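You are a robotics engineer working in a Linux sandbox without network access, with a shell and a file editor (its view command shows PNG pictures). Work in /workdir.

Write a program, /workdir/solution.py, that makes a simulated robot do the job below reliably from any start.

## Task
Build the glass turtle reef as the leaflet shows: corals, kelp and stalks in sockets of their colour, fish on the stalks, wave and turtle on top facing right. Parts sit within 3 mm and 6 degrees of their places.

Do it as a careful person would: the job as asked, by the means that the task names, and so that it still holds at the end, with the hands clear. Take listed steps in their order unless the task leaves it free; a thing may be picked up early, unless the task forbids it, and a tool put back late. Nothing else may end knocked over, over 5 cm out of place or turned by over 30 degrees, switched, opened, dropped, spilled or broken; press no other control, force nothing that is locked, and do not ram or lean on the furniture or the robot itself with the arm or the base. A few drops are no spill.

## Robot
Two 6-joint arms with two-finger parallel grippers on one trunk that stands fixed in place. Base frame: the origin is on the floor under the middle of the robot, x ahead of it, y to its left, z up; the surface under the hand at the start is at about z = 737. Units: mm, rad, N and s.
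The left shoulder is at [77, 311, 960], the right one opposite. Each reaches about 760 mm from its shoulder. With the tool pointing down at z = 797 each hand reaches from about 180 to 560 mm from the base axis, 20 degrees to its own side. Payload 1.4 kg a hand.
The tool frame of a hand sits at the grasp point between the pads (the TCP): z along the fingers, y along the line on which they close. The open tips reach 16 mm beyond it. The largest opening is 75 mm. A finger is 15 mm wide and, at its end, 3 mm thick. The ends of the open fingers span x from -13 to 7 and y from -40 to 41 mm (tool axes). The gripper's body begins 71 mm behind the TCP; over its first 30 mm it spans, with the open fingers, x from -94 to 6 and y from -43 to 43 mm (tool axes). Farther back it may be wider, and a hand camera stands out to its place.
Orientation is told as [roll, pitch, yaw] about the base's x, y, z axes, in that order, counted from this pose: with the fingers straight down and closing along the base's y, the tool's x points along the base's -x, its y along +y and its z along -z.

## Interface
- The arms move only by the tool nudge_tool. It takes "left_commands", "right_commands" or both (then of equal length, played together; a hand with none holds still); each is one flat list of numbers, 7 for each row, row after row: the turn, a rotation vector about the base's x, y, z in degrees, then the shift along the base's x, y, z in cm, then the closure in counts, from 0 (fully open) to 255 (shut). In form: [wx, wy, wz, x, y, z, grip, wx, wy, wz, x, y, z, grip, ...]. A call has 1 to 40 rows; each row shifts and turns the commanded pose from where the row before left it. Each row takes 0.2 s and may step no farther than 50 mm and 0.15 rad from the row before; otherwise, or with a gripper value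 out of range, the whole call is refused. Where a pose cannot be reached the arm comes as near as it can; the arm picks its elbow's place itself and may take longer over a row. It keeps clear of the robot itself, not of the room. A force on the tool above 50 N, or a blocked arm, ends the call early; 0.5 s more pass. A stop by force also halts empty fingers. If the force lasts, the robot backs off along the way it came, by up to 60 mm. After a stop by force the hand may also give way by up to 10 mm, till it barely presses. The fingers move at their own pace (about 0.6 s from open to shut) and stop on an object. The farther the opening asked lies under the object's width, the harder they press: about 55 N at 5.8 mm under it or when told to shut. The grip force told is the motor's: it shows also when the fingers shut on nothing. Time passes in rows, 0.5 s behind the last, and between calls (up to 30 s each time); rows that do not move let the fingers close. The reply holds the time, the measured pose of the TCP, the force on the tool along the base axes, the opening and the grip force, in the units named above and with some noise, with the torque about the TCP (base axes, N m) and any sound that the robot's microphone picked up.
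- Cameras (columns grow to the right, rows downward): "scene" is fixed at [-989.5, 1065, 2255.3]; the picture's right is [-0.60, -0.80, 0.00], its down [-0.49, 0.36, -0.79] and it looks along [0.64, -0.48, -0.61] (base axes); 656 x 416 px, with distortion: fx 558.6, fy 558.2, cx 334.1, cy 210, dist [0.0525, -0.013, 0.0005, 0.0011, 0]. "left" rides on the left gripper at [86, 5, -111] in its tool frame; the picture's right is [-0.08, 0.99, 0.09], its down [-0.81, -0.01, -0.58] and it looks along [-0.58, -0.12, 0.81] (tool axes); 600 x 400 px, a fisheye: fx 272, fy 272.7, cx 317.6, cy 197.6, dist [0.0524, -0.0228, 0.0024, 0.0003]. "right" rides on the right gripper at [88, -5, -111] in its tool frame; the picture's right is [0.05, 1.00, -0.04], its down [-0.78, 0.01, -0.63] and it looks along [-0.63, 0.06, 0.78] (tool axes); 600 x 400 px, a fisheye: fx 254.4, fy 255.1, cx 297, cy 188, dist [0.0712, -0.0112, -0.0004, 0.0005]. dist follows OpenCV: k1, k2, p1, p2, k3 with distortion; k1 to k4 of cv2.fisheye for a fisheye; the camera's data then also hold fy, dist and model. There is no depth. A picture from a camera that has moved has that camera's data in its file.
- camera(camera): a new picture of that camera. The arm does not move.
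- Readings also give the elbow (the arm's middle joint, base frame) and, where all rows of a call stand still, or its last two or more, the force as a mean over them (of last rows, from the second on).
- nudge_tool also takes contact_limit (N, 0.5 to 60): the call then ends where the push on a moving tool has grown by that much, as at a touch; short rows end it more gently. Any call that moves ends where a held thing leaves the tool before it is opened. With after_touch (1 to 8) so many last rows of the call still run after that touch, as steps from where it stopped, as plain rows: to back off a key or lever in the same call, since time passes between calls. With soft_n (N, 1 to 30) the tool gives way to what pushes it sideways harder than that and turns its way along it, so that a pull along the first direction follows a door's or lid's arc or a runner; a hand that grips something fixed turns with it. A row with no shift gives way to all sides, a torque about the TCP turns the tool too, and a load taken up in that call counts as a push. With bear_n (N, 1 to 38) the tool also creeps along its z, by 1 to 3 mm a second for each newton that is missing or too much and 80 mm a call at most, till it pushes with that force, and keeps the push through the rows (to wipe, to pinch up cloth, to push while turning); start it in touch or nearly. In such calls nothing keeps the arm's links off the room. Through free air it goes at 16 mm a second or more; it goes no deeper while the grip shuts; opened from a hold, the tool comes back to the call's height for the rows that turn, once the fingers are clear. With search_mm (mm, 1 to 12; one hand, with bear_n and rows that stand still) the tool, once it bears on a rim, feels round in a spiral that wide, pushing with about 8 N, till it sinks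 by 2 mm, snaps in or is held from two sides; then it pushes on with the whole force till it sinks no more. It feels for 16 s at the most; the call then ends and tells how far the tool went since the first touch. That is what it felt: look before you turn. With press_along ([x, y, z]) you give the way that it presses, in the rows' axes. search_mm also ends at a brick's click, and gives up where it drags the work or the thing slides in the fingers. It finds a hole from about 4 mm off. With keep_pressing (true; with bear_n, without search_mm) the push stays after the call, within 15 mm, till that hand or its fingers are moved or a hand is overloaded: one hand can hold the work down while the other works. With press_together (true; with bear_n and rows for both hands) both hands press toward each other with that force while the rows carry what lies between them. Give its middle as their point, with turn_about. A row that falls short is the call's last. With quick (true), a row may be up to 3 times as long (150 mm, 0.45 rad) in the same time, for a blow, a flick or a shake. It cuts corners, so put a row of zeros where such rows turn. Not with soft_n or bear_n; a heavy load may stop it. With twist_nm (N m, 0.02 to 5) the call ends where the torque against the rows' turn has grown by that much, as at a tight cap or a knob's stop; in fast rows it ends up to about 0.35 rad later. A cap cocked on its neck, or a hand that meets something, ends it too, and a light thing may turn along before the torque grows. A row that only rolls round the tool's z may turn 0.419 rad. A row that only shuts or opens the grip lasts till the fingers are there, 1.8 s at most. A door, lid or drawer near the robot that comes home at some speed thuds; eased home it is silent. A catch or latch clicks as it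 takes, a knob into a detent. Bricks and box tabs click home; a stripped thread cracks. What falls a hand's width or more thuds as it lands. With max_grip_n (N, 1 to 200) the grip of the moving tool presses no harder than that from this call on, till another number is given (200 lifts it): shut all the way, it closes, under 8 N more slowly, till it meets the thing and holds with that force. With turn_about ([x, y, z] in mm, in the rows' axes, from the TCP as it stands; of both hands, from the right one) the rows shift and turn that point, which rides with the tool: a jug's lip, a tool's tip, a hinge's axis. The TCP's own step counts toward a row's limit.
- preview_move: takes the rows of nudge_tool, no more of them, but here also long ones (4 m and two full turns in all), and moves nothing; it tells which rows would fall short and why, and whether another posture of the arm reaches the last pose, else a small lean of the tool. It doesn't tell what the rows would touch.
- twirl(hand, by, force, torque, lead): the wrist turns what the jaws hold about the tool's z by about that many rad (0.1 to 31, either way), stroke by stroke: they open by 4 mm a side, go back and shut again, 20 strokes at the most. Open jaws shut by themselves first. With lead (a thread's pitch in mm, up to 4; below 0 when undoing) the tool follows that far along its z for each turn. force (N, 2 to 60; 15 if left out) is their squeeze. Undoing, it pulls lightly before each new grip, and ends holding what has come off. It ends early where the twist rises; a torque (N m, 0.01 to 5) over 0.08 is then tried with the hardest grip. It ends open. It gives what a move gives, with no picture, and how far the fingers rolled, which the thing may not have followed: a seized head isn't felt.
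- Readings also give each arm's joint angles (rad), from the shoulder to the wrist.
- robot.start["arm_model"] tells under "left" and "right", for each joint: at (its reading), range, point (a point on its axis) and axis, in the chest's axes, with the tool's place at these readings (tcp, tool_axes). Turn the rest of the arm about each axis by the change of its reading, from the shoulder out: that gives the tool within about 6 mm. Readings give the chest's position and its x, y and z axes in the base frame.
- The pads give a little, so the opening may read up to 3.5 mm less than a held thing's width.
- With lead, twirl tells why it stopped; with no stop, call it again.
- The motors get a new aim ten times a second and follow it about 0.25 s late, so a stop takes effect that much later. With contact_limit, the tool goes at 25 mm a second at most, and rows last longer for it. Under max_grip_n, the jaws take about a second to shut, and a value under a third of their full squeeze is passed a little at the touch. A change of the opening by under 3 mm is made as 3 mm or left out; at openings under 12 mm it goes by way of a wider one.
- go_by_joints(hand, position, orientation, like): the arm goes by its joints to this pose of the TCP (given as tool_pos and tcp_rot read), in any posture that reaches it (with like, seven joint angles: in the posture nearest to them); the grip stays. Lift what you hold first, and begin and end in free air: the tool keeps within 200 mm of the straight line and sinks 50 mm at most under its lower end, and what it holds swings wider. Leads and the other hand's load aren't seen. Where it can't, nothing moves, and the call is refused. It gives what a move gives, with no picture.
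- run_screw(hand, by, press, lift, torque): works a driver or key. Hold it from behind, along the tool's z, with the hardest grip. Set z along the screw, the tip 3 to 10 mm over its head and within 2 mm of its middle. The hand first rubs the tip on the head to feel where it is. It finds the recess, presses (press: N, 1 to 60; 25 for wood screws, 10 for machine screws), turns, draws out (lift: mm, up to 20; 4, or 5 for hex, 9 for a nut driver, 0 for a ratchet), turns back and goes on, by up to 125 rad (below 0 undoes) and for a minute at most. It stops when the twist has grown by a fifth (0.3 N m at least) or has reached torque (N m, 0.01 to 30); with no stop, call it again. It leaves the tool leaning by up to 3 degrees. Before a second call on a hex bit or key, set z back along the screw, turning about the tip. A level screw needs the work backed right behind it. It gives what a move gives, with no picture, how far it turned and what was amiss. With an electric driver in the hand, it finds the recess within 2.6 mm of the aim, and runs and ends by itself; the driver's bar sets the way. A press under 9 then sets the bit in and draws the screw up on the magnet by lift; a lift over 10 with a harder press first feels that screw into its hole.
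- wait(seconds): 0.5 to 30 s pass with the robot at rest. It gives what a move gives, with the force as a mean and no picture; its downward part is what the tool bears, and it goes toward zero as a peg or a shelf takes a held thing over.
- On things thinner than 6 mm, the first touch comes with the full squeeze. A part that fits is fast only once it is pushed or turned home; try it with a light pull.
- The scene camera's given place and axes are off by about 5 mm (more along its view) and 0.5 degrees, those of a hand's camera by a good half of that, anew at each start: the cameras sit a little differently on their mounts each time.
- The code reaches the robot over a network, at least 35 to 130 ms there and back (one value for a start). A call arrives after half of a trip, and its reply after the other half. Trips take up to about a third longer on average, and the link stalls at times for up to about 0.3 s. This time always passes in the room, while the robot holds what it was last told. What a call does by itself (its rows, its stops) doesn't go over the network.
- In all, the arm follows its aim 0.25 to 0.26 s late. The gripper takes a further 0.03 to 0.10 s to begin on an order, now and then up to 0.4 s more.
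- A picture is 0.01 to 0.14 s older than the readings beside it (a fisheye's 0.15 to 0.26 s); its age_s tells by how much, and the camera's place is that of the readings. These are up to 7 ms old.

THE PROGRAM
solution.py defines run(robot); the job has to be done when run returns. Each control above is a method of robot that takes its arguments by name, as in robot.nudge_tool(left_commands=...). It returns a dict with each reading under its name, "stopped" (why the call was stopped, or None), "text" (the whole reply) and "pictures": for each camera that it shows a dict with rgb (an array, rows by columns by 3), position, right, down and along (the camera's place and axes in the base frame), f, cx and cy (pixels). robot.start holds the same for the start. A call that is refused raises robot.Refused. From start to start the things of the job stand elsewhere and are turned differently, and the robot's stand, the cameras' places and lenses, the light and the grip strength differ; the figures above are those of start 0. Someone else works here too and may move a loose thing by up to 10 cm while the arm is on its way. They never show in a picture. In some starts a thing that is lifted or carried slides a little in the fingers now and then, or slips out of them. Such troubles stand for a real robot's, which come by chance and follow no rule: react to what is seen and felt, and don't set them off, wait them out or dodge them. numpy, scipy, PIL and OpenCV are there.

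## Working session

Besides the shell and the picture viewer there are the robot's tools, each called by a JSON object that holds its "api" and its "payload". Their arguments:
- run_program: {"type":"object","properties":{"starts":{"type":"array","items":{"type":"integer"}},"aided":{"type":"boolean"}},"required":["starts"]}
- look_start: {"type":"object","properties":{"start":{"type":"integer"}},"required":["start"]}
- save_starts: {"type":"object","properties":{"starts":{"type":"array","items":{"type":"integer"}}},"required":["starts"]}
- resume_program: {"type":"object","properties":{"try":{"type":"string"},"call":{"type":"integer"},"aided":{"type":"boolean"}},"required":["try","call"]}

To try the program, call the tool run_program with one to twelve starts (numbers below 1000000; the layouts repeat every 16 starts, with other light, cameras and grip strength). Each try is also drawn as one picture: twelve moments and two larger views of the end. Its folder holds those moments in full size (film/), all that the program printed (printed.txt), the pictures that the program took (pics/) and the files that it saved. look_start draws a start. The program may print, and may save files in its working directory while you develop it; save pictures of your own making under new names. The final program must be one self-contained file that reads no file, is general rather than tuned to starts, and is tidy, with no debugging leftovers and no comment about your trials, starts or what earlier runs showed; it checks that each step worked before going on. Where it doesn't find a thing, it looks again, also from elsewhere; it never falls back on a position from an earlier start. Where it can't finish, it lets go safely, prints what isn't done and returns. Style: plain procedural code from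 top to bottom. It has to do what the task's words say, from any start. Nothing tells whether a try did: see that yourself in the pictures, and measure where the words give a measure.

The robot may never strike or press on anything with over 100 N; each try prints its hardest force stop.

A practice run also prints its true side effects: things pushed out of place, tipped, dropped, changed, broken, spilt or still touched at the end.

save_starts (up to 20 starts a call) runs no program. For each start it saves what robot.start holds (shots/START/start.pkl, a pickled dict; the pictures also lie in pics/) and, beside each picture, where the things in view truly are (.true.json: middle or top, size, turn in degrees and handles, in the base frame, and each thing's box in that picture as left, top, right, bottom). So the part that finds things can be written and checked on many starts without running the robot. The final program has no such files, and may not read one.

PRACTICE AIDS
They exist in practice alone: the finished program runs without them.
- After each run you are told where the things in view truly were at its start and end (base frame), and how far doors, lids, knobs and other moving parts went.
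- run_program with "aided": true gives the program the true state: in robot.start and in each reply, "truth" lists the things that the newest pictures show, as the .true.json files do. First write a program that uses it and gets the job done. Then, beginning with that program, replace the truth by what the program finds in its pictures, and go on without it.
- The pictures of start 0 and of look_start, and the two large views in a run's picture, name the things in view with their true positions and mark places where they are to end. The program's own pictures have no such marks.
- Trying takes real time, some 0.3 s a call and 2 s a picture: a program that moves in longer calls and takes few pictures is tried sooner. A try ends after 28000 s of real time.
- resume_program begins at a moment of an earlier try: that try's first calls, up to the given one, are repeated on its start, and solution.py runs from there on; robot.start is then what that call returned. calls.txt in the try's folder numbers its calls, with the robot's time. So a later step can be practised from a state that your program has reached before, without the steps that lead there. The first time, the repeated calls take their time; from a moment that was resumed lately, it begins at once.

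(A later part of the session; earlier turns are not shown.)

```bash
cd /workdir; ls dev; cat dev/build.py dev/harness.py dev/ed.py dev/ev dev/show.py dev/lib.py dev/x_some.py dev/t_plan.py 2>/dev/null
```

```text
ba0.py
base0.py
base1.py
boards.json
build.py
cal1.py
ed.py
ev
fing.py
fing2.py
fit0.py
harness.py
kin0.py
kinfit.py
lib.py
model.json
mont.py
ortho.py
sf_fish.py
sf_turtle.py
sf_wave.py
shapefit.py
show.py
t1.py
t2.py
t3.py
t4.py
t_cls.py
t_col.py
t_find.py
t_fric.py
t_hue.py
t_ik.py
t_plan.py
t_wave.py
x_feel.py
x_fold.py
x_scan.py
x_some.py
x_survey.py
import sys,glob,os
os.chdir('/workdir')
def source(final=False,extra=()):
    s=''.join(open(f).read() for f in sorted(glob.glob('src/*.py')))
    if final: return ''.join(l for l in s.splitlines(True) if not l.rstrip().endswith('# DEV'))
    return s+''.join('\n\n'+open(f).read() for f in extra)+open('dev/harness.py').read()
if __name__=='__main__':
    final=sys.argv[1:2]==['final']
    s=source(final,[] if final else sys.argv[1:]); compile(s,'solution.py','exec'); open('solution.py','w').write(s); print(len(s.splitlines()),'lines')


# ---- development harness (never in the final file)
import pickle as _pickle, time as _time, traceback as _tb, os as _os
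np.set_printoptions(precision=2, suppress=True, linewidth=250, legacy="1.25")
_REC = dict(calls=[], views=[], t0=_time.time(), base=0)
def note(*a):
    print("[%d]" % (len(_REC["calls"]) + _REC["base"]), *a, file=_REC.get("out"))
def keep_view(v):
    _REC["views"].append(dict({k: x for k, x in v.items() if not (isinstance(x, np.ndarray) and x.size > 1000) and k != "masks"}, n=len(_REC["calls"]), call=len(_REC["calls"]) + _REC["base"], seat=camera_seat(v["hand"]), board=board_from_base(), things=[dict(t) for t in JOB["things"]]))
def checkpoint():
    if "out" not in _REC: return
    _os.makedirs("ck", exist_ok=True)
    _pickle.dump(({k: v for k, v in JOB.items() if k not in ("robot", "reading")}, {h: {k: v for k, v in a.items() if k not in ("lens", "rays")} for h, a in ARM.items()}, {k: v for k, v in JOB["reading"].items() if k != "pictures"}), open("ck/%d.pkl" % (len(_REC["calls"]) + _REC["base"]), "wb"))
def resume(robot, run, call):
    class S: start = _pickle.load(open("/workdir/runs/%s/rec.pkl" % run, "rb"))["start"]
    begin(S); job, arm, reading = _pickle.load(open("/workdir/runs/%s/ck/%d.pkl" % (run, call), "rb"))
    JOB.update(job, robot=robot, reading=reading); _REC.update(base=call, start=S.start)
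    for h in HANDS: ARM[h].update(arm[h])
def extra_text(r):
    skip = ("left_", "right_", "chest", "time_s", "stopped", "text", "truth", "pictures", "left joints allow", "right joints allow", "stops so far")
    return {k: v for k, v in r.items() if not k.startswith(skip)} or ""
class _Rec:
    def __init__(s, robot): s.r = robot; s.start = robot.start; s.Refused = robot.Refused
    def __getattr__(s, name):
        def call(**kw):
            if _time.time() - _REC["t0"] > globals().get("_LIMIT", 1e9): raise TimeoutError()
            try: r = getattr(s.r, name)(**kw)
            except s.Refused as e:
                _REC["calls"].append((name, kw, str(e))); note("REFUSED", e); raise
            c = dict(r); c["pictures"] = {k: {a: b for a, b in p.items() if a != "rgb"} for k, p in r["pictures"].items()}
            _REC["calls"].append((name, kw, c))
            return r
        return call
_run = run
def run(robot):
    _REC["out"] = open("notes.txt", "w", buffering=1)
    try: _run(_Rec(robot))
    except TimeoutError: note("CUT by my own time limit")
    except Exception:
        note(_tb.format_exc()); raise
    finally:
        note("real %.0f s cpu %.0f s" % (_time.time() - _REC["t0"], _time.process_time()))
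        _pickle.dump(dict(start=_REC.get("start", robot.start), calls=_REC["calls"], views=_REC["views"], fit=JOB.get("fit"), things=JOB.get("things")), open("rec.pkl", "wb"))
def sub(f,a,b,n=1):
    f=f if '/' in f else __import__('glob').glob(f'/workdir/src/{f}*.py')[0]
    s=open(f).read(); assert a in s,(f,a); open(f,'w').write(s.replace(a,b) if n==0 else s.replace(a,b,n))
def redef(name,text):
    """replaces a top-level function, wherever it is"""
    import glob,re
    for f in glob.glob('/workdir/src/*.py'):
        s=open(f).read(); m=re.search(r'^def %s\(.*?(?=\n\n\n|\n?\Z)'%name,s,re.S|re.M)
        if m:
            open(f,'w').write(s[:m.start()]+text.strip('\n')+s[m.end():] if text else s[:m.start()-3]+s[m.end():]); return
    assert 0,name
#!/bin/bash
# events of runs
for d in "$@"; do echo "== $d"; grep -E "^\[[0-9]+\] ([A-Z]{3}|search|real)|stopped|Error|^  File" $d/notes.txt | sed -E 's/ +/ /g; s/\[ /[/g; s/ \]/]/g; s/array//g' | cut -c1-${W:-150}; done
# usage: show.py run kind half res call call ... (views with the outline of the nearest thing of that kind as believed after the call)
exec(open('dev/lib.py').read())
args=sys.argv[1:]; ims=[]
for a in ' '.join(args).split(' + '):
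    run,kind,half,*calls=a.split(); half=float(half); R=restore('runs/'+run,True); V=R['views']
    for c in calls:
        i=min(range(len(V)),key=lambda i:abs(V[i]['call']-int(c.rstrip('n')))); v=V[i]
        if ',' in kind: p=np.array(eval(kind),float); ts=[t for t in v['things'] if t['pose'] is not None and np.linalg.norm(middle_of(t)-p)<half]
        else:
            ts=[min([t for t in v['things'] if t['kind']==kind and t['pose'] is not None],key=lambda t:(not t['hand'])*1e3+min(np.linalg.norm(middle_of(t)-x[:3,3]) for x in (v['tool'],v['other']['tool'])))]; p=middle_of(ts[0])
        ims.append(label(overlay(v,[] if c[-1]=='n' else ts,p,half,125/half)[:250,:250],'%d%s %s'%(v['call'],v['hand'][0],(v['camera'][:3,3]-p).round().astype(int))))
mont(ims,min(len(ims),5),'tmp/m.png')
import sys,glob,pickle,cv2,json,os,numpy as np
sys.path.insert(0,'/workdir/dev'); os.chdir('/workdir')
from mont import mont
import build
exec(build.source(False,[]).replace('_run = run','_run = globals().get("run")'),globals())
def load(run):
    """views of a run with their rgb"""
    if not os.path.isdir(str(run)): run=sorted(glob.glob(f'runs/*_start{run}/rec.pkl'))[-1][:-8]
    R=pickle.load(open(run+'/rec.pkl','rb'))
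    f=[x for x in sorted(glob.glob(run+'/pics/*.png'),key=lambda s:int(os.path.basename(s).split('_')[0])) if '/000_' not in x]
    cams=[i for i,c in enumerate(R['calls']) if c[0]=='camera']
    for v in R['views']:
        v['file']=f[cams.index(v['n']-1)]
        v['rgb']=cv2.imread(v['file'])[...,::-1].copy()
    return R
def label(im,t):
    im=np.ascontiguousarray(im); cv2.putText(im,str(t),(3,12),0,0.45,(255,255,0),1); return im
def plane(v,origin,ex,ey,half,res):
    """picture of the plane origin+ex*u+ey*w (u right, w up), true mm"""
    hx,hy=(half,half) if np.isscalar(half) else half
    u,w=np.meshgrid(np.arange(-hx,hx,1/res),np.arange(hy,-hy,-1/res))
    P=np.asarray(origin,float)+u[...,None]*np.asarray(ex,float)+w[...,None]*np.asarray(ey,float)
    px=project(v,apply(inverse(v['camera']),P)).astype(np.float32)
    return cv2.remap(v.get('show',v['rgb']),px,None,cv2.INTER_CUBIC)
def top(v,origin,half,res): return plane(v,origin,(0,-1,0),(1,0,0),half,res)
def facing(v,p):
    d=unit(np.asarray(p,float)-v['camera'][:3,3]); ex=unit(np.cross(d,EZ)); return ex,np.cross(ex,d)
def crop(v,p,half,res): return plane(v,p,*facing(v,p),half,res)
def grid(im,res,step=10):
    im=im.copy(); h,w=im.shape[:2]
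    for k in range(-40,41):
        for j in range(-40,41):
            cv2.circle(im,(int(w/2+k*step*res),int(h/2+j*step*res)),2 if k==j==0 else 1,(255,0,0) if k*j==0 else (255,255,0),-1)
    return im
def sight(v):
    rows, columns = np.indices(v["rgb"].shape[:2])
    hidden = (np.hypot(columns - v["cx"], rows - v["cy"]) > 1.1 * v["f"]).astype(np.uint8)
    hulls = hand_hulls(v['gap']) + [box_corners((-80, -36, -150), (-8, 36, -80))]
    return 1 - cv2.dilate(paint(hidden, v, [apply(inverse(v['seat']), hull) for hull in hulls]), np.ones((3, 3)))
NAME={'brain coral':'brain','anemone':'anemone','tube sponge':'sponge','fish stalk':'stalk','staghorn coral':'staghorn','kelp frond':'kelp','little fish':'fish'}
def truth(start):
    """true things of a layout in board mm: (kind, middle, size, yaw)"""
    k=start%16; k=21 if k==5 else k
    x,y,a,s=json.load(open('dev/boards.json'))[str(k)]
    T={}
    for f in glob.glob(f'shots/{k}/pics/*.true.json'):
        d=json.load(open(f)); d=d['things'] if isinstance(d,dict) else d
        for t in d:
            if t['name'] in NAME: T[tuple(t['centre'])]=t
    z0=np.median([t['centre'][2] for t in T.values() if t['name']=='tube sponge'])-27.7*s
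    return [(NAME[t['name']],turn(-EZ*a)@(np.array(t['centre'])-(x,y,z0)),t) for t in T.values()],s
class FakeRobot:
    def __init__(s,start): s.start=start
def restore(run,keep=False):
    """state as at the end of a run; all views rescaled to the final size"""
    R=load(run); begin(FakeRobot(R['start'])); JOB['fit']=R['fit']; JOB['things']=[]
    for v in R['views']:
        v['camera'][:3,3]*=size()/v['size']; v['image']=v['rgb'].astype(np.float32); v['sight']=sight(v)*past_platform(v)
        v.setdefault('other',dict(tool=pose(None,(0,0,3000)),gap=0)); balance(v)
        v['show']=np.clip(v['image'],0,255).astype(np.uint8)
    if keep: JOB['things']=R['things']
    return R
def overlay(v,things,p,half,res,colour=(255,255,255)):
    im=crop(v,p,half,res); ex,ey=facing(v,p); c=v['camera'][:3,3]; d=unit(np.asarray(p)-c); h,w=im.shape[:2]
    for t in things:
        if t['pose'] is None: continue
        old=[q['weight'] for q in SHAPES[t['kind']]]
        for q in SHAPES[t['kind']]: q['weight']=1
        P=apply(t['pose'],outline(v,t,t['pose'])[:,:3])-c
        for q,o in zip(SHAPES[t['kind']],old): q['weight']=o
        P=P*(((p-c)@d)/(P@d))[:,None]+c-p
        for q in P: cv2.circle(im,(int((w/2+q@ex*res)*4),int((h/2-q@ey*res)*4)),3,colour,-1,shift=2)
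    return im
def best_views(V,p,n,r=15):
    sc=[sample(v['sight'].astype(np.float32),project(v,apply(inverse(v['camera']),np.array(p)+box_corners((-r,-r,-r),(r,r,r))))).mean()**3/np.linalg.norm(v['camera'][:3,3]-p) for v in V]
    return np.argsort(sc)[::-1][:n]
COUNT=dict(anemone=2,brain=2,staghorn=3,sponge=3,stalk=3,kelp=2,fish=3,wave=1,turtle=1)
PAINT=dict(red=(255,0,0),orange=(255,140,0),yellow=(255,255,0),green=(0,200,0),teal=(0,220,220),purple=(150,50,255),pink=(255,130,200),glass=(60,100,255))
def classes(v):
    im=cv2.GaussianBlur(v['image'],(0,0),.7)
    return dict(v,show=np.clip(sum(likeness(im,c)[...,None]*np.array(p) for c,p in PAINT.items()),0,255).astype(np.uint8))
def at(run,call):
    """state at a checkpoint"""
    resume(FakeRobot(None),run,call)
_LIMIT=900
def run(robot):
    begin(robot)
    find_things(look_round(find_board()))
    for step in ((0,2,10,15) if JOB['fit'][1]>30 else (18,19)):
        note("STEP", step, build_in(step))
    for hand in HANDS:
        park(hand)
exec(open('dev/lib.py').read())
import time
note=lambda *a:0
def scene(st):
    f=f'tmp/scene{st}.pkl'
    run={27:'runs/011_start27',29:'runs/013_start29',22:'runs/014_start22',25:'runs/010_start25',17:'runs/009_start17'}.get(st,st)
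    if os.path.exists(f):
        start,fit,things=pickle.load(open(f,'rb')); begin(FakeRobot(start)); JOB['fit']=fit; JOB['things']=things; return
    R=restore(run); JOB['things']=[dict(kind=kind, pose=None, hand=None, spot=None, goal=None) for kind, _ in leaflet()]
    find_things([v for v in R['views'] if v['located']][:14]); pickle.dump((R['start'],JOB['fit'],JOB['things']),open(f,'wb'))
def desc(t,m):
    g=m['grip']; return '%s%s/%d/w%d'%(m['hand'][0].upper(),'h' if 'place' in m else '',round(np.degrees(np.arctan2(-g[2,0],-g[2,2]))),m['width'])
if __name__=='__main__':
  for st in map(int,sys.argv[1:]):
    scene(st); out=[]; t0=time.time()
    for t in JOB['things']:
        if t['pose'] is not None and t['kind']=='stalk' and t['pose'][2,2]<0: t['pose']=pose(None,apply(t['pose'],[0,0,62.4*size()]))
    miss=[t['kind'] for t in JOB['things'] if t['pose'] is None]; JOB['things']=known_things()
    for kind,e in leaflet():
        e=pose(e[:3,:3],e[:3,3]*size()); c=[t for t in JOB['things'] if t['kind']==kind and t['goal'] is None]
        if not c: continue
        plans=[next_move(t,e) for t in c]; k=np.argmin([p[0] for p in plans]); t=c[k]; cost,m=plans[k]; s='%s %.1f'%(kind[:4],cost); c0=cost
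        for _ in range(8):
            if not np.isfinite(cost): s+=' FAIL'; break
            if 'place' in m: t['pose']=m['place']; t['hand']=None
            if m.get('final'): break
            if 'hand' in m: t['hand']=m['hand']; t['seat']=inverse(m['grip']); JOB['reading'][m['hand']+'_opening']=m['width']; s+=' '+desc(t,m)
            else: s+=' put'
            cost,m=next_move(t,e)
        t.update(pose=sunk(t,e),hand=None,goal=e)
        if c0>3 or kind in('wave','turtle'): out.append(s)
    print(st%16,'%.0fs'%(time.time()-t0),miss or '',' | '.join(out),flush=True)
```

```bash
cd /workdir; echo "_LIMIT=3000" > dev/x_lim.py; python3 dev/build.py dev/x_lim.py
```

```text
1789 lines
```

{"api": "run_program", "payload": {"starts": [33,34,35,38]}}

```text
start 33: the program ran to its end; ended at 1984 s after 951 calls; force stops 0; side effects: reef fish is still touched; picture: runs/017_start33/film.png
truly, at the start (base frame, mm): brain coral middle [506.0, -209.0, 781.0], turned 161.0 degrees; anemone middle [501.0, 212.0, 783.0], turned 122.0 degrees; tube sponge middle [505.0, -112.0, 785.0], turned -31.0 degrees; fish stalk middle [444.0, -231.0, 788.0], turned 149.0 degrees; staghorn coral middle [437.0, 210.0, 786.0], turned -123.0 degrees; kelp frond middle [371.0, 308.0, 796.0], turned 36.0 degrees; tube sponge middle [372.0, 259.0, 785.0], turned 69.0 degrees; fish stalk middle [438.0, -87.0, 788.0], turned 49.0 degrees; staghorn coral middle [500.0, 309.0, 786.0], turned -28.0 degrees; kelp frond middle [372.0, 210.0, 796.0], turned 154.0 degrees; tube sponge middle [441.0, -162.0, 785.0], turned 26.0 degrees; fish stalk middle [376.0, -113.0, 791.0], turned 30.0 degrees; staghorn coral middle [436.0, 309.0, 786.0], turned 160.0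 degrees; anemone middle [436.0, 260.0, 783.0], turned 40.0 degrees; brain coral middle [377.0, -211.0, 781.0], turned 28.0 degrees; little fish middle [302.0, 295.0, 778.0], turned -89.0 degrees
truly, at the end (base frame, mm): brain coral middle [507.0, -209.0, 781.0], turned 161.0 degrees; anemone middle [393.0, 2.0, 785.0], turned -101.0 degrees; tube sponge middle [467.0, 136.0, 787.0], turned -31.0 degrees; fish stalk middle [437.0, -41.0, 794.0], turned 149.0 degrees; staghorn coral middle [501.0, 83.0, 788.0], turned 101.0 degrees; kelp frond middle [490.0, -11.0, 798.0], turned -97.0 degrees; tube sponge middle [502.0, 19.0, 787.0], turned 23.0 degrees; fish stalk middle [478.0, -62.0, 762.0], turned -39.0 degrees; staghorn coral middle [408.0, 125.0, 788.0], turned -59.0 degrees; kelp frond middle [489.0, 113.0, 798.0], turned 95.0 degrees; tube sponge middle [410.0, -25.0, 787.0], turned -37.0 degrees; fish stalk middle [506.0, 50.0, 794.0], turned 12.0 degrees; staghorn coral middle [468.0, -35.0, 788.0], turned 161.0 degrees; anemone middle [392.0, 98.0, 785.0], turned -79.0 degrees; brain coral middle [282.0, -127.0, 767.0], turned -177.0 degrees; little fish middle [507.0, 44.0, 827.0], turned 91.0 degrees

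start 34: the program ran to its end; ended at 1701 s after 789 calls; force stops 0; side effects: none; picture: runs/017_start34/film.png
truly, at the start (base frame, mm): brain coral middle [428.0, 260.0, 772.0], turned 163.0 degrees; anemone middle [366.0, 207.0, 775.0], turned 127.0 degrees; tube sponge middle [518.0, -162.0, 776.0], turned 33.0 degrees; fish stalk middle [458.0, -265.0, 783.0], turned -36.0 degrees; staghorn coral middle [499.0, 165.0, 777.0], turned 74.0 degrees; kelp frond middle [363.0, 256.0, 788.0], turned 123.0 degrees; tube sponge middle [523.0, -261.0, 776.0], turned -147.0 degrees; fish stalk middle [453.0, -166.0, 783.0], turned 146.0 degrees; staghorn coral middle [494.0, 264.0, 777.0], turned 168.0 degrees; kelp frond middle [434.0, 161.0, 788.0], turned 128.0 degrees; tube sponge middle [369.0, 157.0, 776.0], turned -121.0 degrees; fish stalk middle [366.0, -175.0, 780.0], turned -95.0 degrees; staghorn coral middle [455.0, -216.0, 777.0], turned 144.0 degrees; anemone middle [431.0, 211.0, 775.0], turned -92.0 degrees; brain coral middle [393.0, -268.0, 772.0], turned 16.0 degrees; little fish middle [294.0, 240.0, 769.0], turned -87.0 degrees
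truly, at the end (base frame, mm): brain coral middle [387.0, 10.0, 774.0], turned 74.0 degrees; anemone middle [399.0, -54.0, 776.0], turned -22.0 degrees; tube sponge middle [509.0, -30.0, 778.0], turned 32.0 degrees; fish stalk middle [510.0, 2.0, 785.0], turned -30.0 degrees; staghorn coral middle [504.0, 34.0, 779.0], turned 74.0 degrees; kelp frond middle [491.0, 63.0, 790.0], turned 64.0 degrees; tube sponge middle [417.0, -80.0, 778.0], turned 97.0 degrees; fish stalk middle [445.0, -95.0, 785.0], turned 150.0 degrees; staghorn coral middle [408.0, 71.0, 779.0], turned 138.0 degrees; kelp frond middle [498.0, -62.0, 790.0], turned 128.0 degrees; tube sponge middle [467.0, 86.0, 778.0], turned 87.0 degrees; fish stalk middle [435.0, 90.0, 785.0], turned -65.0 degrees; staghorn coral middle [477.0, -87.0, 779.0], turned -154.0 degrees; anemone middle [393.0, 43.0, 776.0], turned 134.0 degrees; brain coral middle [389.0, -23.0, 774.0], turned 93.0 degrees; little fish middle [294.0, 240.0, 769.0], turned -87.0 degrees

start 35: the program ran to its end; ended at 1483 s after 731 calls; force stops 0; side effects: reef fish is still touched; picture: runs/017_start35/film.png
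truly, at the start (base frame, mm): brain coral middle [395.0, -201.0, 783.0], turned 62.0 degrees; anemone middle [378.0, 282.0, 785.0], turned 31.0 degrees; tube sponge middle [379.0, 231.0, 787.0], turned -138.0 degrees; fish stalk middle [461.0, -199.0, 793.0], turned -167.0 degrees; staghorn coral middle [376.0, 332.0, 788.0], turned 24.0 degrees; kelp frond middle [512.0, 236.0, 798.0], turned -22.0 degrees; tube sponge middle [442.0, 334.0, 787.0], turned -27.0 degrees; fish stalk middle [441.0, -79.0, 790.0], turned 140.0 degrees; staghorn coral middle [446.0, 233.0, 788.0], turned 92.0 degrees; kelp frond middle [509.0, 337.0, 798.0], turned -169.0 degrees; tube sponge middle [459.0, -149.0, 787.0], turned 21.0 degrees; fish stalk middle [391.0, -101.0, 793.0], turned 98.0 degrees; staghorn coral middle [524.0, -97.0, 788.0], turned -171.0 degrees; anemone middle [444.0, 284.0, 785.0], turned 102.0 degrees; brain coral middle [527.0, -197.0, 783.0], turned 169.0 degrees; little fish middle [305.0, 317.0, 779.0], turned -88.0 degrees
truly, at the end (base frame, mm): brain coral middle [395.0, 49.0, 785.0], turned -165.0 degrees; anemone middle [401.0, 115.0, 787.0], turned -89.0 degrees; tube sponge middle [516.0, 38.0, 789.0], turned -139.0 degrees; fish stalk middle [452.0, -26.0, 796.0], turned -166.0 degrees; staghorn coral middle [416.0, 144.0, 790.0], turned 66.0 degrees; kelp frond middle [500.0, 134.0, 800.0], turned -81.0 degrees; tube sponge middle [476.0, 157.0, 789.0], turned -179.0 degrees; fish stalk middle [444.0, 162.0, 795.0], turned 126.0 degrees; staghorn coral middle [514.0, 103.0, 790.0], turned -88.0 degrees; kelp frond middle [505.0, 7.0, 800.0], turned -138.0 degrees; tube sponge middle [423.0, -10.0, 789.0], turned -39.0 degrees; fish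 stalk middle [519.0, 71.0, 796.0], turned 0.0 degrees; staghorn coral middle [483.0, -19.0, 790.0], turned -5.0 degrees; anemone middle [405.0, 17.0, 787.0], turned -47.0 degrees; brain coral middle [394.0, 83.0, 785.0], turned -118.0 degrees; little fish middle [519.0, 68.0, 830.0], turned 94.0 degrees

start 38: the program ran to its end; ended at 2013 s after 928 calls; force stops 0; side effects: reef sponge is still touched; reef fish is still touched; picture: runs/017_start38/film.png
truly, at the start (base frame, mm): brain coral middle [523.0, 110.0, 769.0], turned 65.0 degrees; anemone middle [459.0, 122.0, 771.0], turned -122.0 degrees; tube sponge middle [377.0, 37.0, 773.0], turned -145.0 degrees; fish stalk middle [364.0, -390.0, 779.0], turned 23.0 degrees; staghorn coral middle [300.0, -379.0, 774.0], turned -80.0 degrees; kelp frond middle [395.0, 134.0, 784.0], turned 79.0 degrees; tube sponge middle [441.0, 25.0, 773.0], turned 169.0 degrees; fish stalk middle [394.0, -277.0, 776.0], turned 101.0 degrees; staghorn coral middle [445.0, -306.0, 774.0], turned 148.0 degrees; kelp frond middle [386.0, 86.0, 784.0], turned 63.0 degrees; tube sponge middle [373.0, -343.0, 773.0], turned 146.0 degrees; fish stalk middle [318.0, -282.0, 779.0], turned -46.0 degrees; staghorn coral middle [505.0, 14.0, 774.0], turned -119.0 degrees; anemone middle [427.0, -402.0, 771.0], turned 0.0 degrees; brain coral middle [450.0, 74.0, 769.0], turned -94.0 degrees; little fish middle [324.0, 135.0, 765.0], turned -101.0 degrees
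truly, at the end (base frame, mm): brain coral middle [523.0, 110.0, 769.0], turned 65.0 degrees; anemone middle [373.0, -78.0, 773.0], turned 120.0 degrees; tube sponge middle [291.0, 493.0, 1054.0], turned 164.0 degrees; fish stalk middle [475.0, -145.0, 781.0], turned 114.0 degrees; staghorn coral middle [424.0, -200.0, 773.0], turned -15.0 degrees; kelp frond middle [449.0, -204.0, 786.0], turned 80.0 degrees; tube sponge middle [466.0, -176.0, 775.0], turned 165.0 degrees; fish stalk middle [394.0, -277.0, 776.0], turned 101.0 degrees; staghorn coral middle [478.0, -114.0, 776.0], turned 178.0 degrees; kelp frond middle [471.0, -82.0, 786.0], turned -177.0 degrees; tube sponge middle [454.0, -55.0, 775.0], turned -80.0 degrees; fish stalk middle [391.0, -224.0, 782.0], turned -45.0 degrees; staghorn coral middle [505.0, 14.0, 774.0], turned -119.0 degrees; anemone middle [355.0, -173.0, 773.0], turned -151.0 degrees; brain coral middle [450.0, 74.0, 769.0], turned -94.0 degrees; little fish middle [324.0, 135.0, 765.0], turned -101.0 degrees
```

```bash
cd /workdir; W=130 dev/ev runs/017_start34 | tail -n +1 | awk 'NR<30 || NR>95' | head -150
```

```text
== runs/017_start34
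[22] search wave [-209.95 137. 62.66] share 0.58 [-213.23 137.69 -12.9] up [-0. -0. 1.] x [0.75 0.67 0.]
[22] search stalk [-86.56 -167.07 41.89] share 0.79 [-85.56 -167.5 0.61] up [-0.01 0. 1.] x [0.05 -1. 0.]
[22] PLAN 0 anemone 0.0 [-64.99 211.7 4.43] ['left', 19.796, None, '']
[24] CONFIRM anemone 1 share 0.81 [0. 0. 0. 0. 0. 0.]
[27] TAKE anemone left gap 20.2 of 19.8 lean 0
[29] PLAN 0 anemone 0.0 [-65.59 211.12 32.71] [None, None, True, ([-47.42, -48.5 , 6.89])]
[34] HELD anemone 2 share 0.54 [-0.09 -0.4 0. 0.37 -0.26 1.39]
[39] TAP anemone 0 [0.28 -0.51 2.12] [0.11 -0.5 -12.45] [-0.8, -2.8, 7.8]
[44] CONFIRM anemone 2 share 0.50 [0. 0. 0. 0. 0. 0.]
[44] STEP 0 True
[44] PLAN 1 anemone 0.0 [0. 211.7 4.43] ['left', 19.997999999999998, None, '']
[46] CONFIRM anemone 1 share 0.77 [0. 0. 0. 0. 0. 0.]
[48] TAKE anemone left gap 20.2 of 20.0 lean 0
[50] PLAN 1 anemone 0.0 [-0.12 211.96 34.98] [None, None, True, ([-47.78, 48. , 6.91])]
[54] HELD anemone 2 share 0.50 [-20.58 16.03 8.64 -0.97 -2.77 2.91]
[54] PLAN 1 anemone 0.0 [-49.4 46.59 35.39] [None, None, True, ([-47.81, 48.03, 6.91])]
[59] HELD anemone 2 share 0.73 [26.53 -10.04 5.66 -2.27 5.88 -1.28]
[59] PLAN 1 anemone 0.1 [-49.3 54.27 30.61] [None, None, True, ([-47.83, 48.05, 6.91])]
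[64] HELD anemone 2 share 0.49 [0.68 -5.84 0.45 3.98 1.29 1.23]
[70] TAP anemone 0 [0.14 -0.37 2.13] [-0.15 0.3 -0.71] [0.3, -0.1, 5.5]
[76] TAP anemone 1 [-0.67 0.4 1.91] [-0.3 0.06 -0.21] [0.5, -1.8, 4.7]
[80] TAP anemone 2 [0.55 -1.83 1.62] [0.3 -1.3 -1.03] [0.1, -0.6, 7.7]
[86] TAP anemone 3 [0.21 2.41 1.57] [0.73 2.31 -1.18] [0.3, -0.1, 5.3]
[92] TAP anemone 4 [-2.96 0.03 1.69] [-2.76 -0.13 -0.43] [1.4, 0.0, 5.8]
[98] TAP anemone 5 [1.83 -1.04 1.94] [2.2 -1.38 -0.29] [0.8, -0.5, 6.0]
[108] TAP anemone 6 [-1.08 4.01 1.93] [1.22 4.21 -10.97] [-0.9, -1.2, 16.3]
[113] CONFIRM anemone 2 share 0.25 [0. 0. 0. 0. 0. 0.]
[115] CONFIRM anemone 3 share 0.37 [0. 0. 0. 0. 0. 0.]
[311] STEP 9 False
[311] PLAN 10 stalk 0.7 [0. -260.93 3.05] ['right', 7.128, None, '']
[313] CONFIRM stalk 1 share 0.67 [1.48 0.06 -0.8 -0. -0.64 -0.34]
[316] TAKE stalk right gap 6.4 of 7.1 lean 22
[318] PLAN 10 stalk 0.4 [0.86 -261.95 33.29] [None, None, True, ([66.64, 0.82, 5.54])]
[323] HELD stalk 2 share 0.85 [-0.68 -0.48 -0.16 0.16 -0.51 -2.08]
[333] TAP stalk 0 [-0.84 -1.29 -0.14] [0.25 0.12 -16.06] [1.4, 3.0, 4.6]
[338] CONFIRM stalk 2 share 0.80 [-0.18 -0.03 -0.11 0.08 -0.02 0.05]
[338] STEP 10 True
[338] PLAN 11 stalk 0.3 [0. -162.47 3.05] ['right', 7.128, None, '']
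[340] CONFIRM stalk 1 share 0.50 [0.73 0.07 -0.27 0.01 -0.04 -0.08]
[343] TAKE stalk right gap 6.9 of 7.1 lean 1
[345] PLAN 11 stalk 0.0 [-1.21 -162.89 32.06] [None, None, True, ([-3.12, -92.64, 5.55])]
[349] HELD stalk 2 share 0.87 [-0.86 -0.65 -0.17 0.23 -0.89 -0.09]
[355] TAP stalk 0 [0.4 0.25 1.9] [-0.44 0.55 -14.09] [2.5, 1.5, 9.6]
[360] CONFIRM stalk 2 share 0.93 [-0.13 -0.3 1.12 -0.14 -0.02 -0.26]
[360] STEP 11 True
[360] PLAN 12 stalk 0.7 [-85.56 -167.5 0.61] ['right', 7.128, None, '']
[364] CONFIRM stalk 2 share 0.87 [-0.29 -0.09 0.12 -0.16 -0.93 -0.38]
[364] PLAN 12 stalk 0.7 [-85.72 -168.43 0.23] ['right', 7.128, None, '']
[367] CONFIRM stalk 1 share 0.96 [-0.71 -0.9 0.03 0.6 -0.4 0.03]
[370] TAKE stalk right gap 6.4 of 7.1 lean 25
[372] PLAN 12 stalk 0.0 [-85.27 -168.33 30.57] [None, None, True, ([-3.63, 92.53, 5.55])]
[376] HELD stalk 2 share 0.93 [0.14 1.98 -0.03 -1.57 0.16 0.64]
[381] TAP stalk 0 [-0.47 -0.05 1.46] [1.69 2.13 0.35] [-1.3, -1.7, -0.3]
[388] TAP stalk 1 [-1.03 1.12 2.04] [-0.71 1.21 -13.57] [0.4, 1.5, 5.9]
[393] CONFIRM stalk 2 share 0.75 [0.49 0.15 2.52 0.1 0.04 -0.05]
[393] STEP 12 True
[393] PLAN 13 kelp 0.9 [0. 162.47 4.43] ['right', 14.85, None, '']
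[396] CONFIRM kelp 1 share 0.78 [0. 0. 0. 0. 0. 0.]
[399] TAKE kelp right gap 15.0 of 14.8 lean 30
[401] PLAN 13 kelp 0.4 [-1.5 161.91 33.46] [None, None, True, ([50.77, -62.58, 6.93])]
[405] HELD kelp 2 share 0.75 [0.46 -1.5 -0.41 0.76 0.81 1.9]
[412] TAP kelp 0 [-0.07 -0.17 1.81] [-0.41 0.63 -12.39] [-2.7, -1.3, 9.3]
[417] CONFIRM kelp 2 share 0.76 [0. 0. 0. 0. 0. 0.]
[417] STEP 13 True
[417] PLAN 14 kelp 0.7 [-64.99 260.93 4.43] ['left', 14.85, None, '']
[419] CONFIRM kelp 1 share 0.90 [0. 0. 0. 0. 0. 0.]
[424] TAKE kelp left gap 15.2 of 14.8 lean 8
[426] PLAN 14 kelp 0.0 [-64.63 261.92 34.22] [None, None, True, ([50.52, 63.17, 6.93])]
[431] HELD kelp 2 share 0.81 [0.84 -0.04 0.43 -0.06 0.77 1.65]
[439] TAP kelp 0 [-0.54 0.73 0.23] [-0.48 -0.74 -11.48] [2.1, -1.4, 4.5]
[444] CONFIRM kelp 2 share 0.88 [0. 0. 0. 0. 0. 0.]
[444] STEP 14 True
[444] PLAN 15 fish 3.4 [-134.57 -186.22 7.77] ['right', 14.355, None, '']
[446] CONFIRM fish 1 share 0.86 [0.85 -1.67 -0.79 -0.13 -0.13 -0.14]
[448] TAKE fish right gap 14.3 of 14.4 lean 14
[450] PLAN 15 fish 2.0 [-134.88 -186.75 37.87] [None, None, True, ([66.68, 1. , 59.49])]
[455] HELD fish 2 share 0.64 [1.95 1.03 -0.4 -0.07 0.6 1.29]
[455] CONFIRM stalk 2 share 0.73 [0.28 0.12 -0.18 0.05 0.01 0.24]
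[462] TAP fish 0 [0.55 -0.33 2.34] [2.53 3.43 -9.64] [2.9, -0.1, 4.3]
[467] CONFIRM fish 2 share 0.77 [2.23 -1. -1.3 -1.29 -4.29 -0.43]
[467] PLAN 15 fish 2.1 [65.58 -3.58 59.29] ['left', 14.355, None, '']
[470] CONFIRM fish 1 share 0.62 [0.19 -0.45 0.55 -0.1 0.01 -0.36]
[475] TAKE fish left gap 14.3 of 14.4 lean 27
[477] PLAN 15 fish 0.4 [66.54 -4.26 86.39] [None, None, True, ([66.86, 0.71, 59.73])]
[481] HELD fish 2 share 0.58 [3.58 0.46 -0.57 -0.54 1.84 1.09]
[481] CONFIRM stalk 2 share 0.71 [0.09 -0.53 0.52 -0.02 0.02 -0.73]
[489] TAP fish 0 [-0.99 1.64 2.21] [1.4 0.04 -8.59] [2.1, -1.2, 4.2]
[494] CONFIRM fish 2 share 0.73 [1.94 1.19 -5.1 0.94 -3.44 0.04]
[494] PLAN 15 fish 2.1 [67.21 -2.81 59.04] ['left', 14.355, None, '']
[496] CONFIRM fish 1 share 0.62 [0.13 -0.6 -0.55 -0.1 -0.47 -0.02]
[500] TAKE fish left gap 14.3 of 14.4 lean 58
[502] PLAN 15 fish 0.4 [67.35 -3.4 87.49] [None, None, True, ([66.27, 0.63, 59.])]
[506] HELD fish 2 share 0.64 [9.63 -0.47 -0.24 -0.03 1.06 0.68]
[506] PLAN 15 fish 0.4 [62.52 1.61 75.02] [None, None, True, ([66.27, 0.63, 59.01])]
[510] HELD fish 2 share 0.57 [2.9 -0.19 -0.58 0.03 1.06 -0.49]
[510] CONFIRM stalk 2 share 0.69 [-0.57 0.15 1.71 -0.02 0.16 1.06]
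[516] TAP fish 0 [0.12 -0.47 1.71] [5.97 -2.49 -2.84] [-2.2, 2.7, 20.3]
[523] TAP fish 1 [-0.19 0.79 1.93] [1.46 0.47 -2.71] [1.4, 0.2, 7.1]
[532] TAP fish 2 [-0.41 -0.54 1.29] [4.55 -1.86 -3.56] [-4.0, 2.3, 24.0]
[538] TAP fish 3 [0.86 0.61 2.34] [3.03 0.49 -2.71] [0.3, 0.8, 6.1]
[544] TAP fish 4 [-2.3 0.32 0.67] [0.65 -0.83 -0.67] [0.5, -0.4, 0.9]
[553] TAP fish 5 [1.33 -1.33 1.79] [7.32 -2.19 -3.78] [-3.6, 4.8, 25.7]
[558] TAP fish 6 [-0.46 1.52 2.14] [0.54 1.42 -1.] [1.2, -0.5, -0.4]
[564] TAP fish 7 [-0.99 -2.06 2.07] [4.47 -6.64 -2.17] [-1.8, 2.0, 18.7]
[571] TAP fish 8 [1.89 0.98 1.71] [3.38 0.32 -2.49] [0.5, 0.9, 3.7]
[576] TAP fish 9 [-1.67 0.94 1.5] [-1.22 1.16 -1.52] [0.9, 1.0, 0.9]
[585] TAP fish 10 [0.87 -1.84 1.62] [7.44 -2.87 -2.45] [-1.5, 2.4, 18.2]
[591] TAP fish 11 [0.97 2.67 2.38] [4.14 1.46 -0.3] [0.6, -0.2, 1.0]
[592] PLAN 15 fish inf [68.74 2.77 78.29] None
[592] STEP 15 False
[592] PLAN 16 fish inf [68.74 2.77 78.29] None
[592] STEP 16 False
[592] PLAN 17 fish inf [68.74 2.77 78.29] None
[592] STEP 17 False
[592] PLAN 18 wave 0.7 [-213.23 137.69 -12.9] ['left', 18.512999999999998, None, '']
[596] CONFIRM wave 2 share 0.56 [-1.48 -0.04 -1.42 -0.62 -1.28 -0.15]
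[596] PLAN 18 wave 0.7 [-213.86 136.4 -13.05] ['left', 18.512999999999998, None, '']
[599] CONFIRM wave 1 share 0.67 [0.68 0.44 0.93 -1.7 1.38 -0.45]
[601] TAKE wave left gap 18.9 of 18.5 lean 14
[603] PLAN 18 wave 0.3 [-218.45 137.6 15.23] [None, None, True, ([4.95, 0. , 24.37])]
[605] HELD wave 1 share 0.34 [-1.15 -0.65 -0.05 1.28 -2.25 0.38]
[612] TAP wave 0 [1.05 -0.63 2.6] [3.07 -0.9 -1.21] [2.0, -1.8, 6.3]
[619] TAP wave 1 [-0.36 0.47 2.03] [0.42 -0.48 -1.73] [2.4, -2.3, 7.7]
[625] TAP wave 2 [-1.19 -0.22 1.13] [1.23 -0.92 -1.33] [-2.7, 3.3, -2.1]
[631] TAP wave 3 [-1.31 2. -0.04] [1.34 0.23 -1.31] [2.6, -3.2, 5.5]
[638] TAP wave 4 [-0.92 -0.2 2.51] [0.4 -0.75 -1.63] [2.2, -2.4, 6.9]
[643] TAP wave 5 [1.28 -0.8 1.7] [1.84 -0.86 -1.4] [2.4, -2.3, 4.2]
[650] TAP wave 6 [-0.83 1.63 3.72] [1.46 0.22 -1.72] [2.7, -2.0, 7.3]
[654] TAP wave 7 [-0.64 -1.59 1.39] [1.07 -2.8 -1.55] [2.9, -3.3, 6.0]
[660] TAP wave 8 [1.53 1.15 2.03] [2.04 0.38 -1.7] [1.3, -2.5, 7.1]
[667] TAP wave 9 [-1.81 1.11 4.21] [-0.33 0.3 -1.52] [3.5, -2.3, 6.8]
[673] TAP wave 10 [0.22 -1.54 2.29] [1.84 -2.3 -1.74] [3.2, -2.6, 6.9]
[680] TAP wave 11 [0.85 2.17 2.23] [2. 1.29 -1.61] [3.0, -1.7, 6.6]
[681] PLAN 18 wave 1.4 [4.69 2.97 47.17] [None, None, True, ([4.95, -0. , 24.37])]
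[686] HELD wave 2 share 0.26 [1.92 0.73 0.44 -1.2 2.11 0.31]
[694] TAP wave 0 [0.23 0.17 1.64] [0.16 -0.91 -14.77] [2.6, -1.5, 4.0]
[699] CONFIRM wave 2 share 0.39 [-0.16 0.11 1.79 0.08 -0.23 -0.03]
[699] STEP 18 True
[699] PLAN 19 turtle 1.0 [-143.76 -69.84 6.81] ['left', 34.65, None, '']
[703] CONFIRM turtle 1 share 0.80 [-0.01 -0.04 0.1 -0.62 -0.11 0.52]
[709] TAKE turtle left gap 34.5 of 34.6 lean 31
[711] PLAN 19 turtle 0.0 [-144.65 -70.33 37.48] [None, None, True, ([5.35, -3.63, 122.75])]
[713] HELD turtle 1 share 0.72 [0.33 0.84 -0.12 -0.43 -1.7 -0.42]
[713] CONFIRM wave 1 share 0.25 [0.76 0.16 -1.14 -0.1 -0.05 -0.78]
[715] CONFIRM wave 2 share 0.22 [-1.59 0.36 -0.78 -0.25 -0.17 0.04]
[733] search wave [9.8 -2.65 99.51] share 0.00
[751] search wave [2.65 -12.6 95.14] share 0.16 [-4.6 -31.48 130.94] up [0.34 0.49 -0.8] x [-0.63 -0.51 -0.58]
[769] search wave [5.2 -24.3 115.08] share 0.00
[787] search wave [3.7 -16.25 111.49] share 0.00
```

View /workdir/runs/017_start34/film.png

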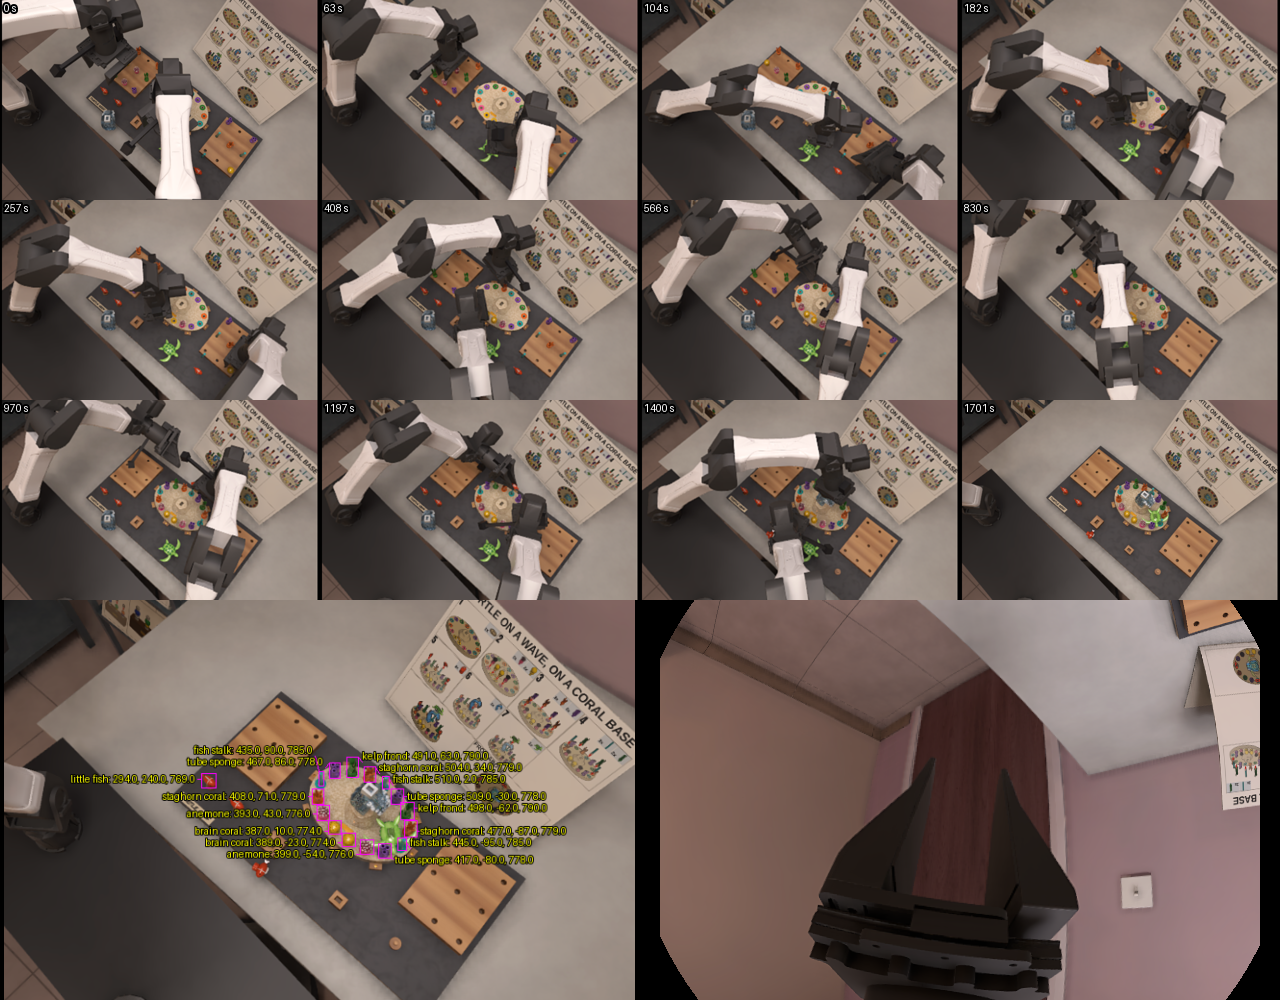

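```bash
cd /workdir; cat > dev/st <<'E'
#!/usr/bin/env python3
# one word per step: step@firstcall:events  (T take, t bad take, H held, h bad held, number taps, c failed confirm, S search, D dropped, X stopped, I inf plan, r no route)
import sys,re
for d in sys.argv[1:]:
    out=[]; cur=''; c0=0; taps=0; kind=''
    for l in open(d+'/notes.txt'):
        m=re.match(r'\[(\d+)\] +(\w+) ?(.*)',l)
        if not m: 
            if 'Error' in l: out.append(l.strip()[:100])
            continue
        c,e,r=m.groups(); ch=''
        if e=='TAP': taps+=1; continue
        if e=='TAKE':
            g,w=map(float,re.search(r'gap (\S+) of (\S+)',r).groups()); ch='T' if abs(g-w)<3.5 else 't'
        elif e=='HELD': ch='H' if float(re.search(r'share (\S+)',r)[1])>=.25 else 'h'
        elif e=='CONFIRM': ch='' if float(re.search(r'share (\S+)',r)[1])>.25 else 'c'
        elif e=='search': ch='S' if float(re.search(r'share (\S+)',r)[1])>.25 else 's'
        elif e=='DROPPED': ch='D'
        elif e=='PLAN': kind=r.split()[1][:4]; ch='I' if ' inf ' in r else ''
        elif e=='route' and ' inf ' in r: ch='r'
        elif e=='move' and re.search('[a-z]{4} [a-z]{2}',r.split('gap')[1]): ch='X'
        elif e=='real' or e=='CUT': out.append(cur+' '+e+' '+r)
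        if (ch or e=='STEP') and taps: cur+=str(taps); taps=0
        cur+=ch
        if e=='STEP':
            cur=re.sub(r'(.{1,3}?)\1{3,}',lambda m:'(%s)x%d'%(m[1],len(m[0])//len(m[1])),cur)
            out.append('.' if cur=='TH1' and 'True' in r else '%s%s@%s:%s%s'%(r.split()[0],kind,c0,cur,'' if 'True' in r else '=FAIL')); cur=''; c0=c
    print(d.split('/')[-1],' '.join(out))
E
chmod +x dev/st; dev/st runs/017_*
```

```text
017_start33 0anem@0:SSsTHH3 . 2brai@108:THI=FAIL 3brai@121:I=FAIL . . . . . . . 11stal@299:rTH2 12stal@340:I=FAIL 13kelp@340:TH2 14kelp@374:TH2 15fish@408:TH1TH1TH2TH2TH5TH2TH1TrH1 TH1H1H1H2H1rH1H2H1H1H4H1ccSTH1H1H1H1H1H CUT by my own time limit TH1H1H1H2H1rH1H2H1H1H4H1ccSTH1H1H1H1H1H real 3002 s cpu 96 s
017_start34 0anem@0:SSTH1 1anem@44:THHH7c . . 4stag@163:TrhH1 5stag@193:TH2 . . . 9spon@299:THI=FAIL . . 12stal@360:TH2 . . 15fish@444:TH1TH1THH12I=FAIL 16fish@592:I=FAIL 17fish@592:I=FAIL 18wave@592:TrH12H1 19turt@699:TrHcc(s)x4=FAIL  real 2600 s cpu 111 s
017_start35 0anem@0:SSTH1 . . 3brai@96:TH2 . . 6stag@171:TH3 . 8spon@230:TH2 . . . . 13kelp@368:TH2 . 15fish@430:TH2TH7TH1 TH1TH12HHH CUT by my own time limit TH1TH12HHH real 3003 s cpu 58 s
017_start38 0anem@0:SSsTH1 1anem@63:TrH5 2brai@109:(c)x4tttr(t)x8=FAIL 3brai@285:tttr(t)x10=FAIL . 5stag@474:THHI=FAIL 6stag@490:I=FAIL . 8spon@516:TrH1 9spon@539:THI=FAIL . . 12stal@607:I=FAIL . 14kelp@637:TrH2 TrH11TH4TrH1TrH3TrH CUT by my own time limit TrH11TH4TrH1TrH3TrH real 3004 s cpu 131 s
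```

```bash
cd /workdir; export OMP_NUM_THREADS=1; ls runs/017_start34/pics | wc -l; sed -n '/^\[450\]/,/^\[467\] CONF/p' runs/017_start34/notes.txt | sed -E 's/ +/ /g' | cut -c1-170; python3 dev/show.py 017_start34 fish 30 446 453 455 466 467 470 479 481 493 494
```

```text
304
[450] move right 7 at [-135.55 -186.65 60. ] lag [0.14 1.2 1.12] 0.2 F [0.7, 0.4, -1.3] gap 14.0 32.8 
[450] PLAN 15 fish 2.0 [-134.88 -186.75 37.87] [None, None, True, array([66.68, 1. , 59.49])]
[450] route left 0 2.8 28 [5 5]
[451] move left 28 at [-132.87 494.81 313.93] lag [1.46 0.81 2.03] 0.4 F [1.4, 0.1, 1.6] gap 24.8 0.1 
[451] route right 3 4.6 37 [5 5]
[452] move right 40 at [ 67.1 0.87 103.28] lag [-0.84 0.11 -1.81] 0.5 F [0.5, 0.7, 0.6] gap 14.0 32.0 
[453] look right 173/246 [ 0. 0.1 -0.13 0.12 -1.17 -0.48] 
[453] route left 0 2.5 25 [5 5]
[454] move left 28 at [ 73.52 93.35 126.86] lag [1.66 0.63 0.33] 0.6 F [-1.4, 0.9, 0.9] gap 24.8 0.0 
[455] look left 82/115 [ 0.02 -0.04 0.01 -0.27 -0.72 0.16] 
[455] HELD fish 2 share 0.64 [ 1.95 1.03 -0.4 -0.07 0.6 1.29]
[455] CONFIRM stalk 2 share 0.73 [ 0.28 0.12 -0.18 0.05 0.01 0.24]
[456] move right 5 at [66.04 -0.51 90.49] lag [0.46 0.86 0.09] 0.6 F [2.4, 0.7, 0.2] gap 14.0 32.2 
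[457] move right 2 at [66.04 -0.51 90.49] lag [0.96 1.41 0.09] 0.6 F [2.0, 1.3, -0.6] gap 14.0 32.5 
[458] move right 2 at [67.14 -0.1 90.84] lag [ 0.36 1.46 -0.3 ] 0.3 F [-0.5, -0.2, 0.3] gap 14.0 32.4 
[459] move right 12 at [68.57 1.16 86.66] lag [-0.94 -0.04 -1.2 ] 0.3 F [1.4, 0.3, 0.6] gap 14.0 32.8 
[460] move right 11 at [68.43 1.15 82.82] lag [-0.84 0.06 -0.4 ] 0.2 F [2.0, 0.7, -0.3] gap 14.0 32.4 
[461] move right 12 at [67.79 1.48 79.77] lag [-0.04 -0.54 -1.4 ] 0.6 F [2.3, 1.3, 2.7] gap 14.0 32.6 
[462] move right 11 at [69.02 3.35 78.85] lag [-1.34 -2.24 -3.4 ] 1.2 F [2.9, -0.1, 4.3] gap 14.0 32.5 
[462] TAP fish 0 [ 0.55 -0.33 2.34] [ 2.53 3.43 -9.64] [2.9, -0.1, 4.3]
[463] move right 2 at [68.23 4.14 79.77] lag [ 0.4 -0.1 -0.9] 0.4 F [2.0, 1.8, 1.2] gap 14.0 32.7 
[464] move right 3 at [67.28 3.72 78.44] lag [1.4 0.4 0.6] 0.3 F [-1.1, -0.5, 0.0] gap 23.9 0.1 
[465] move right 10 at [ 65.85 -7.71 119.05] lag [0.45 0.26 3.05] 0.3 F [1.0, 0.2, -1.2] gap 23.9 0.0 
[466] look right 171/258 [-0.12 0.13 0.02 -0.72 -0.39 -1.62] 
[467] look left 81/113 [ 0.02 -0.04 0.01 -0.27 -0.65 0.16] 
[467] CONFIRM fish 2 share 0.77 [ 2.23 -1. -1.3 -1.29 -4.29 -0.43]
```

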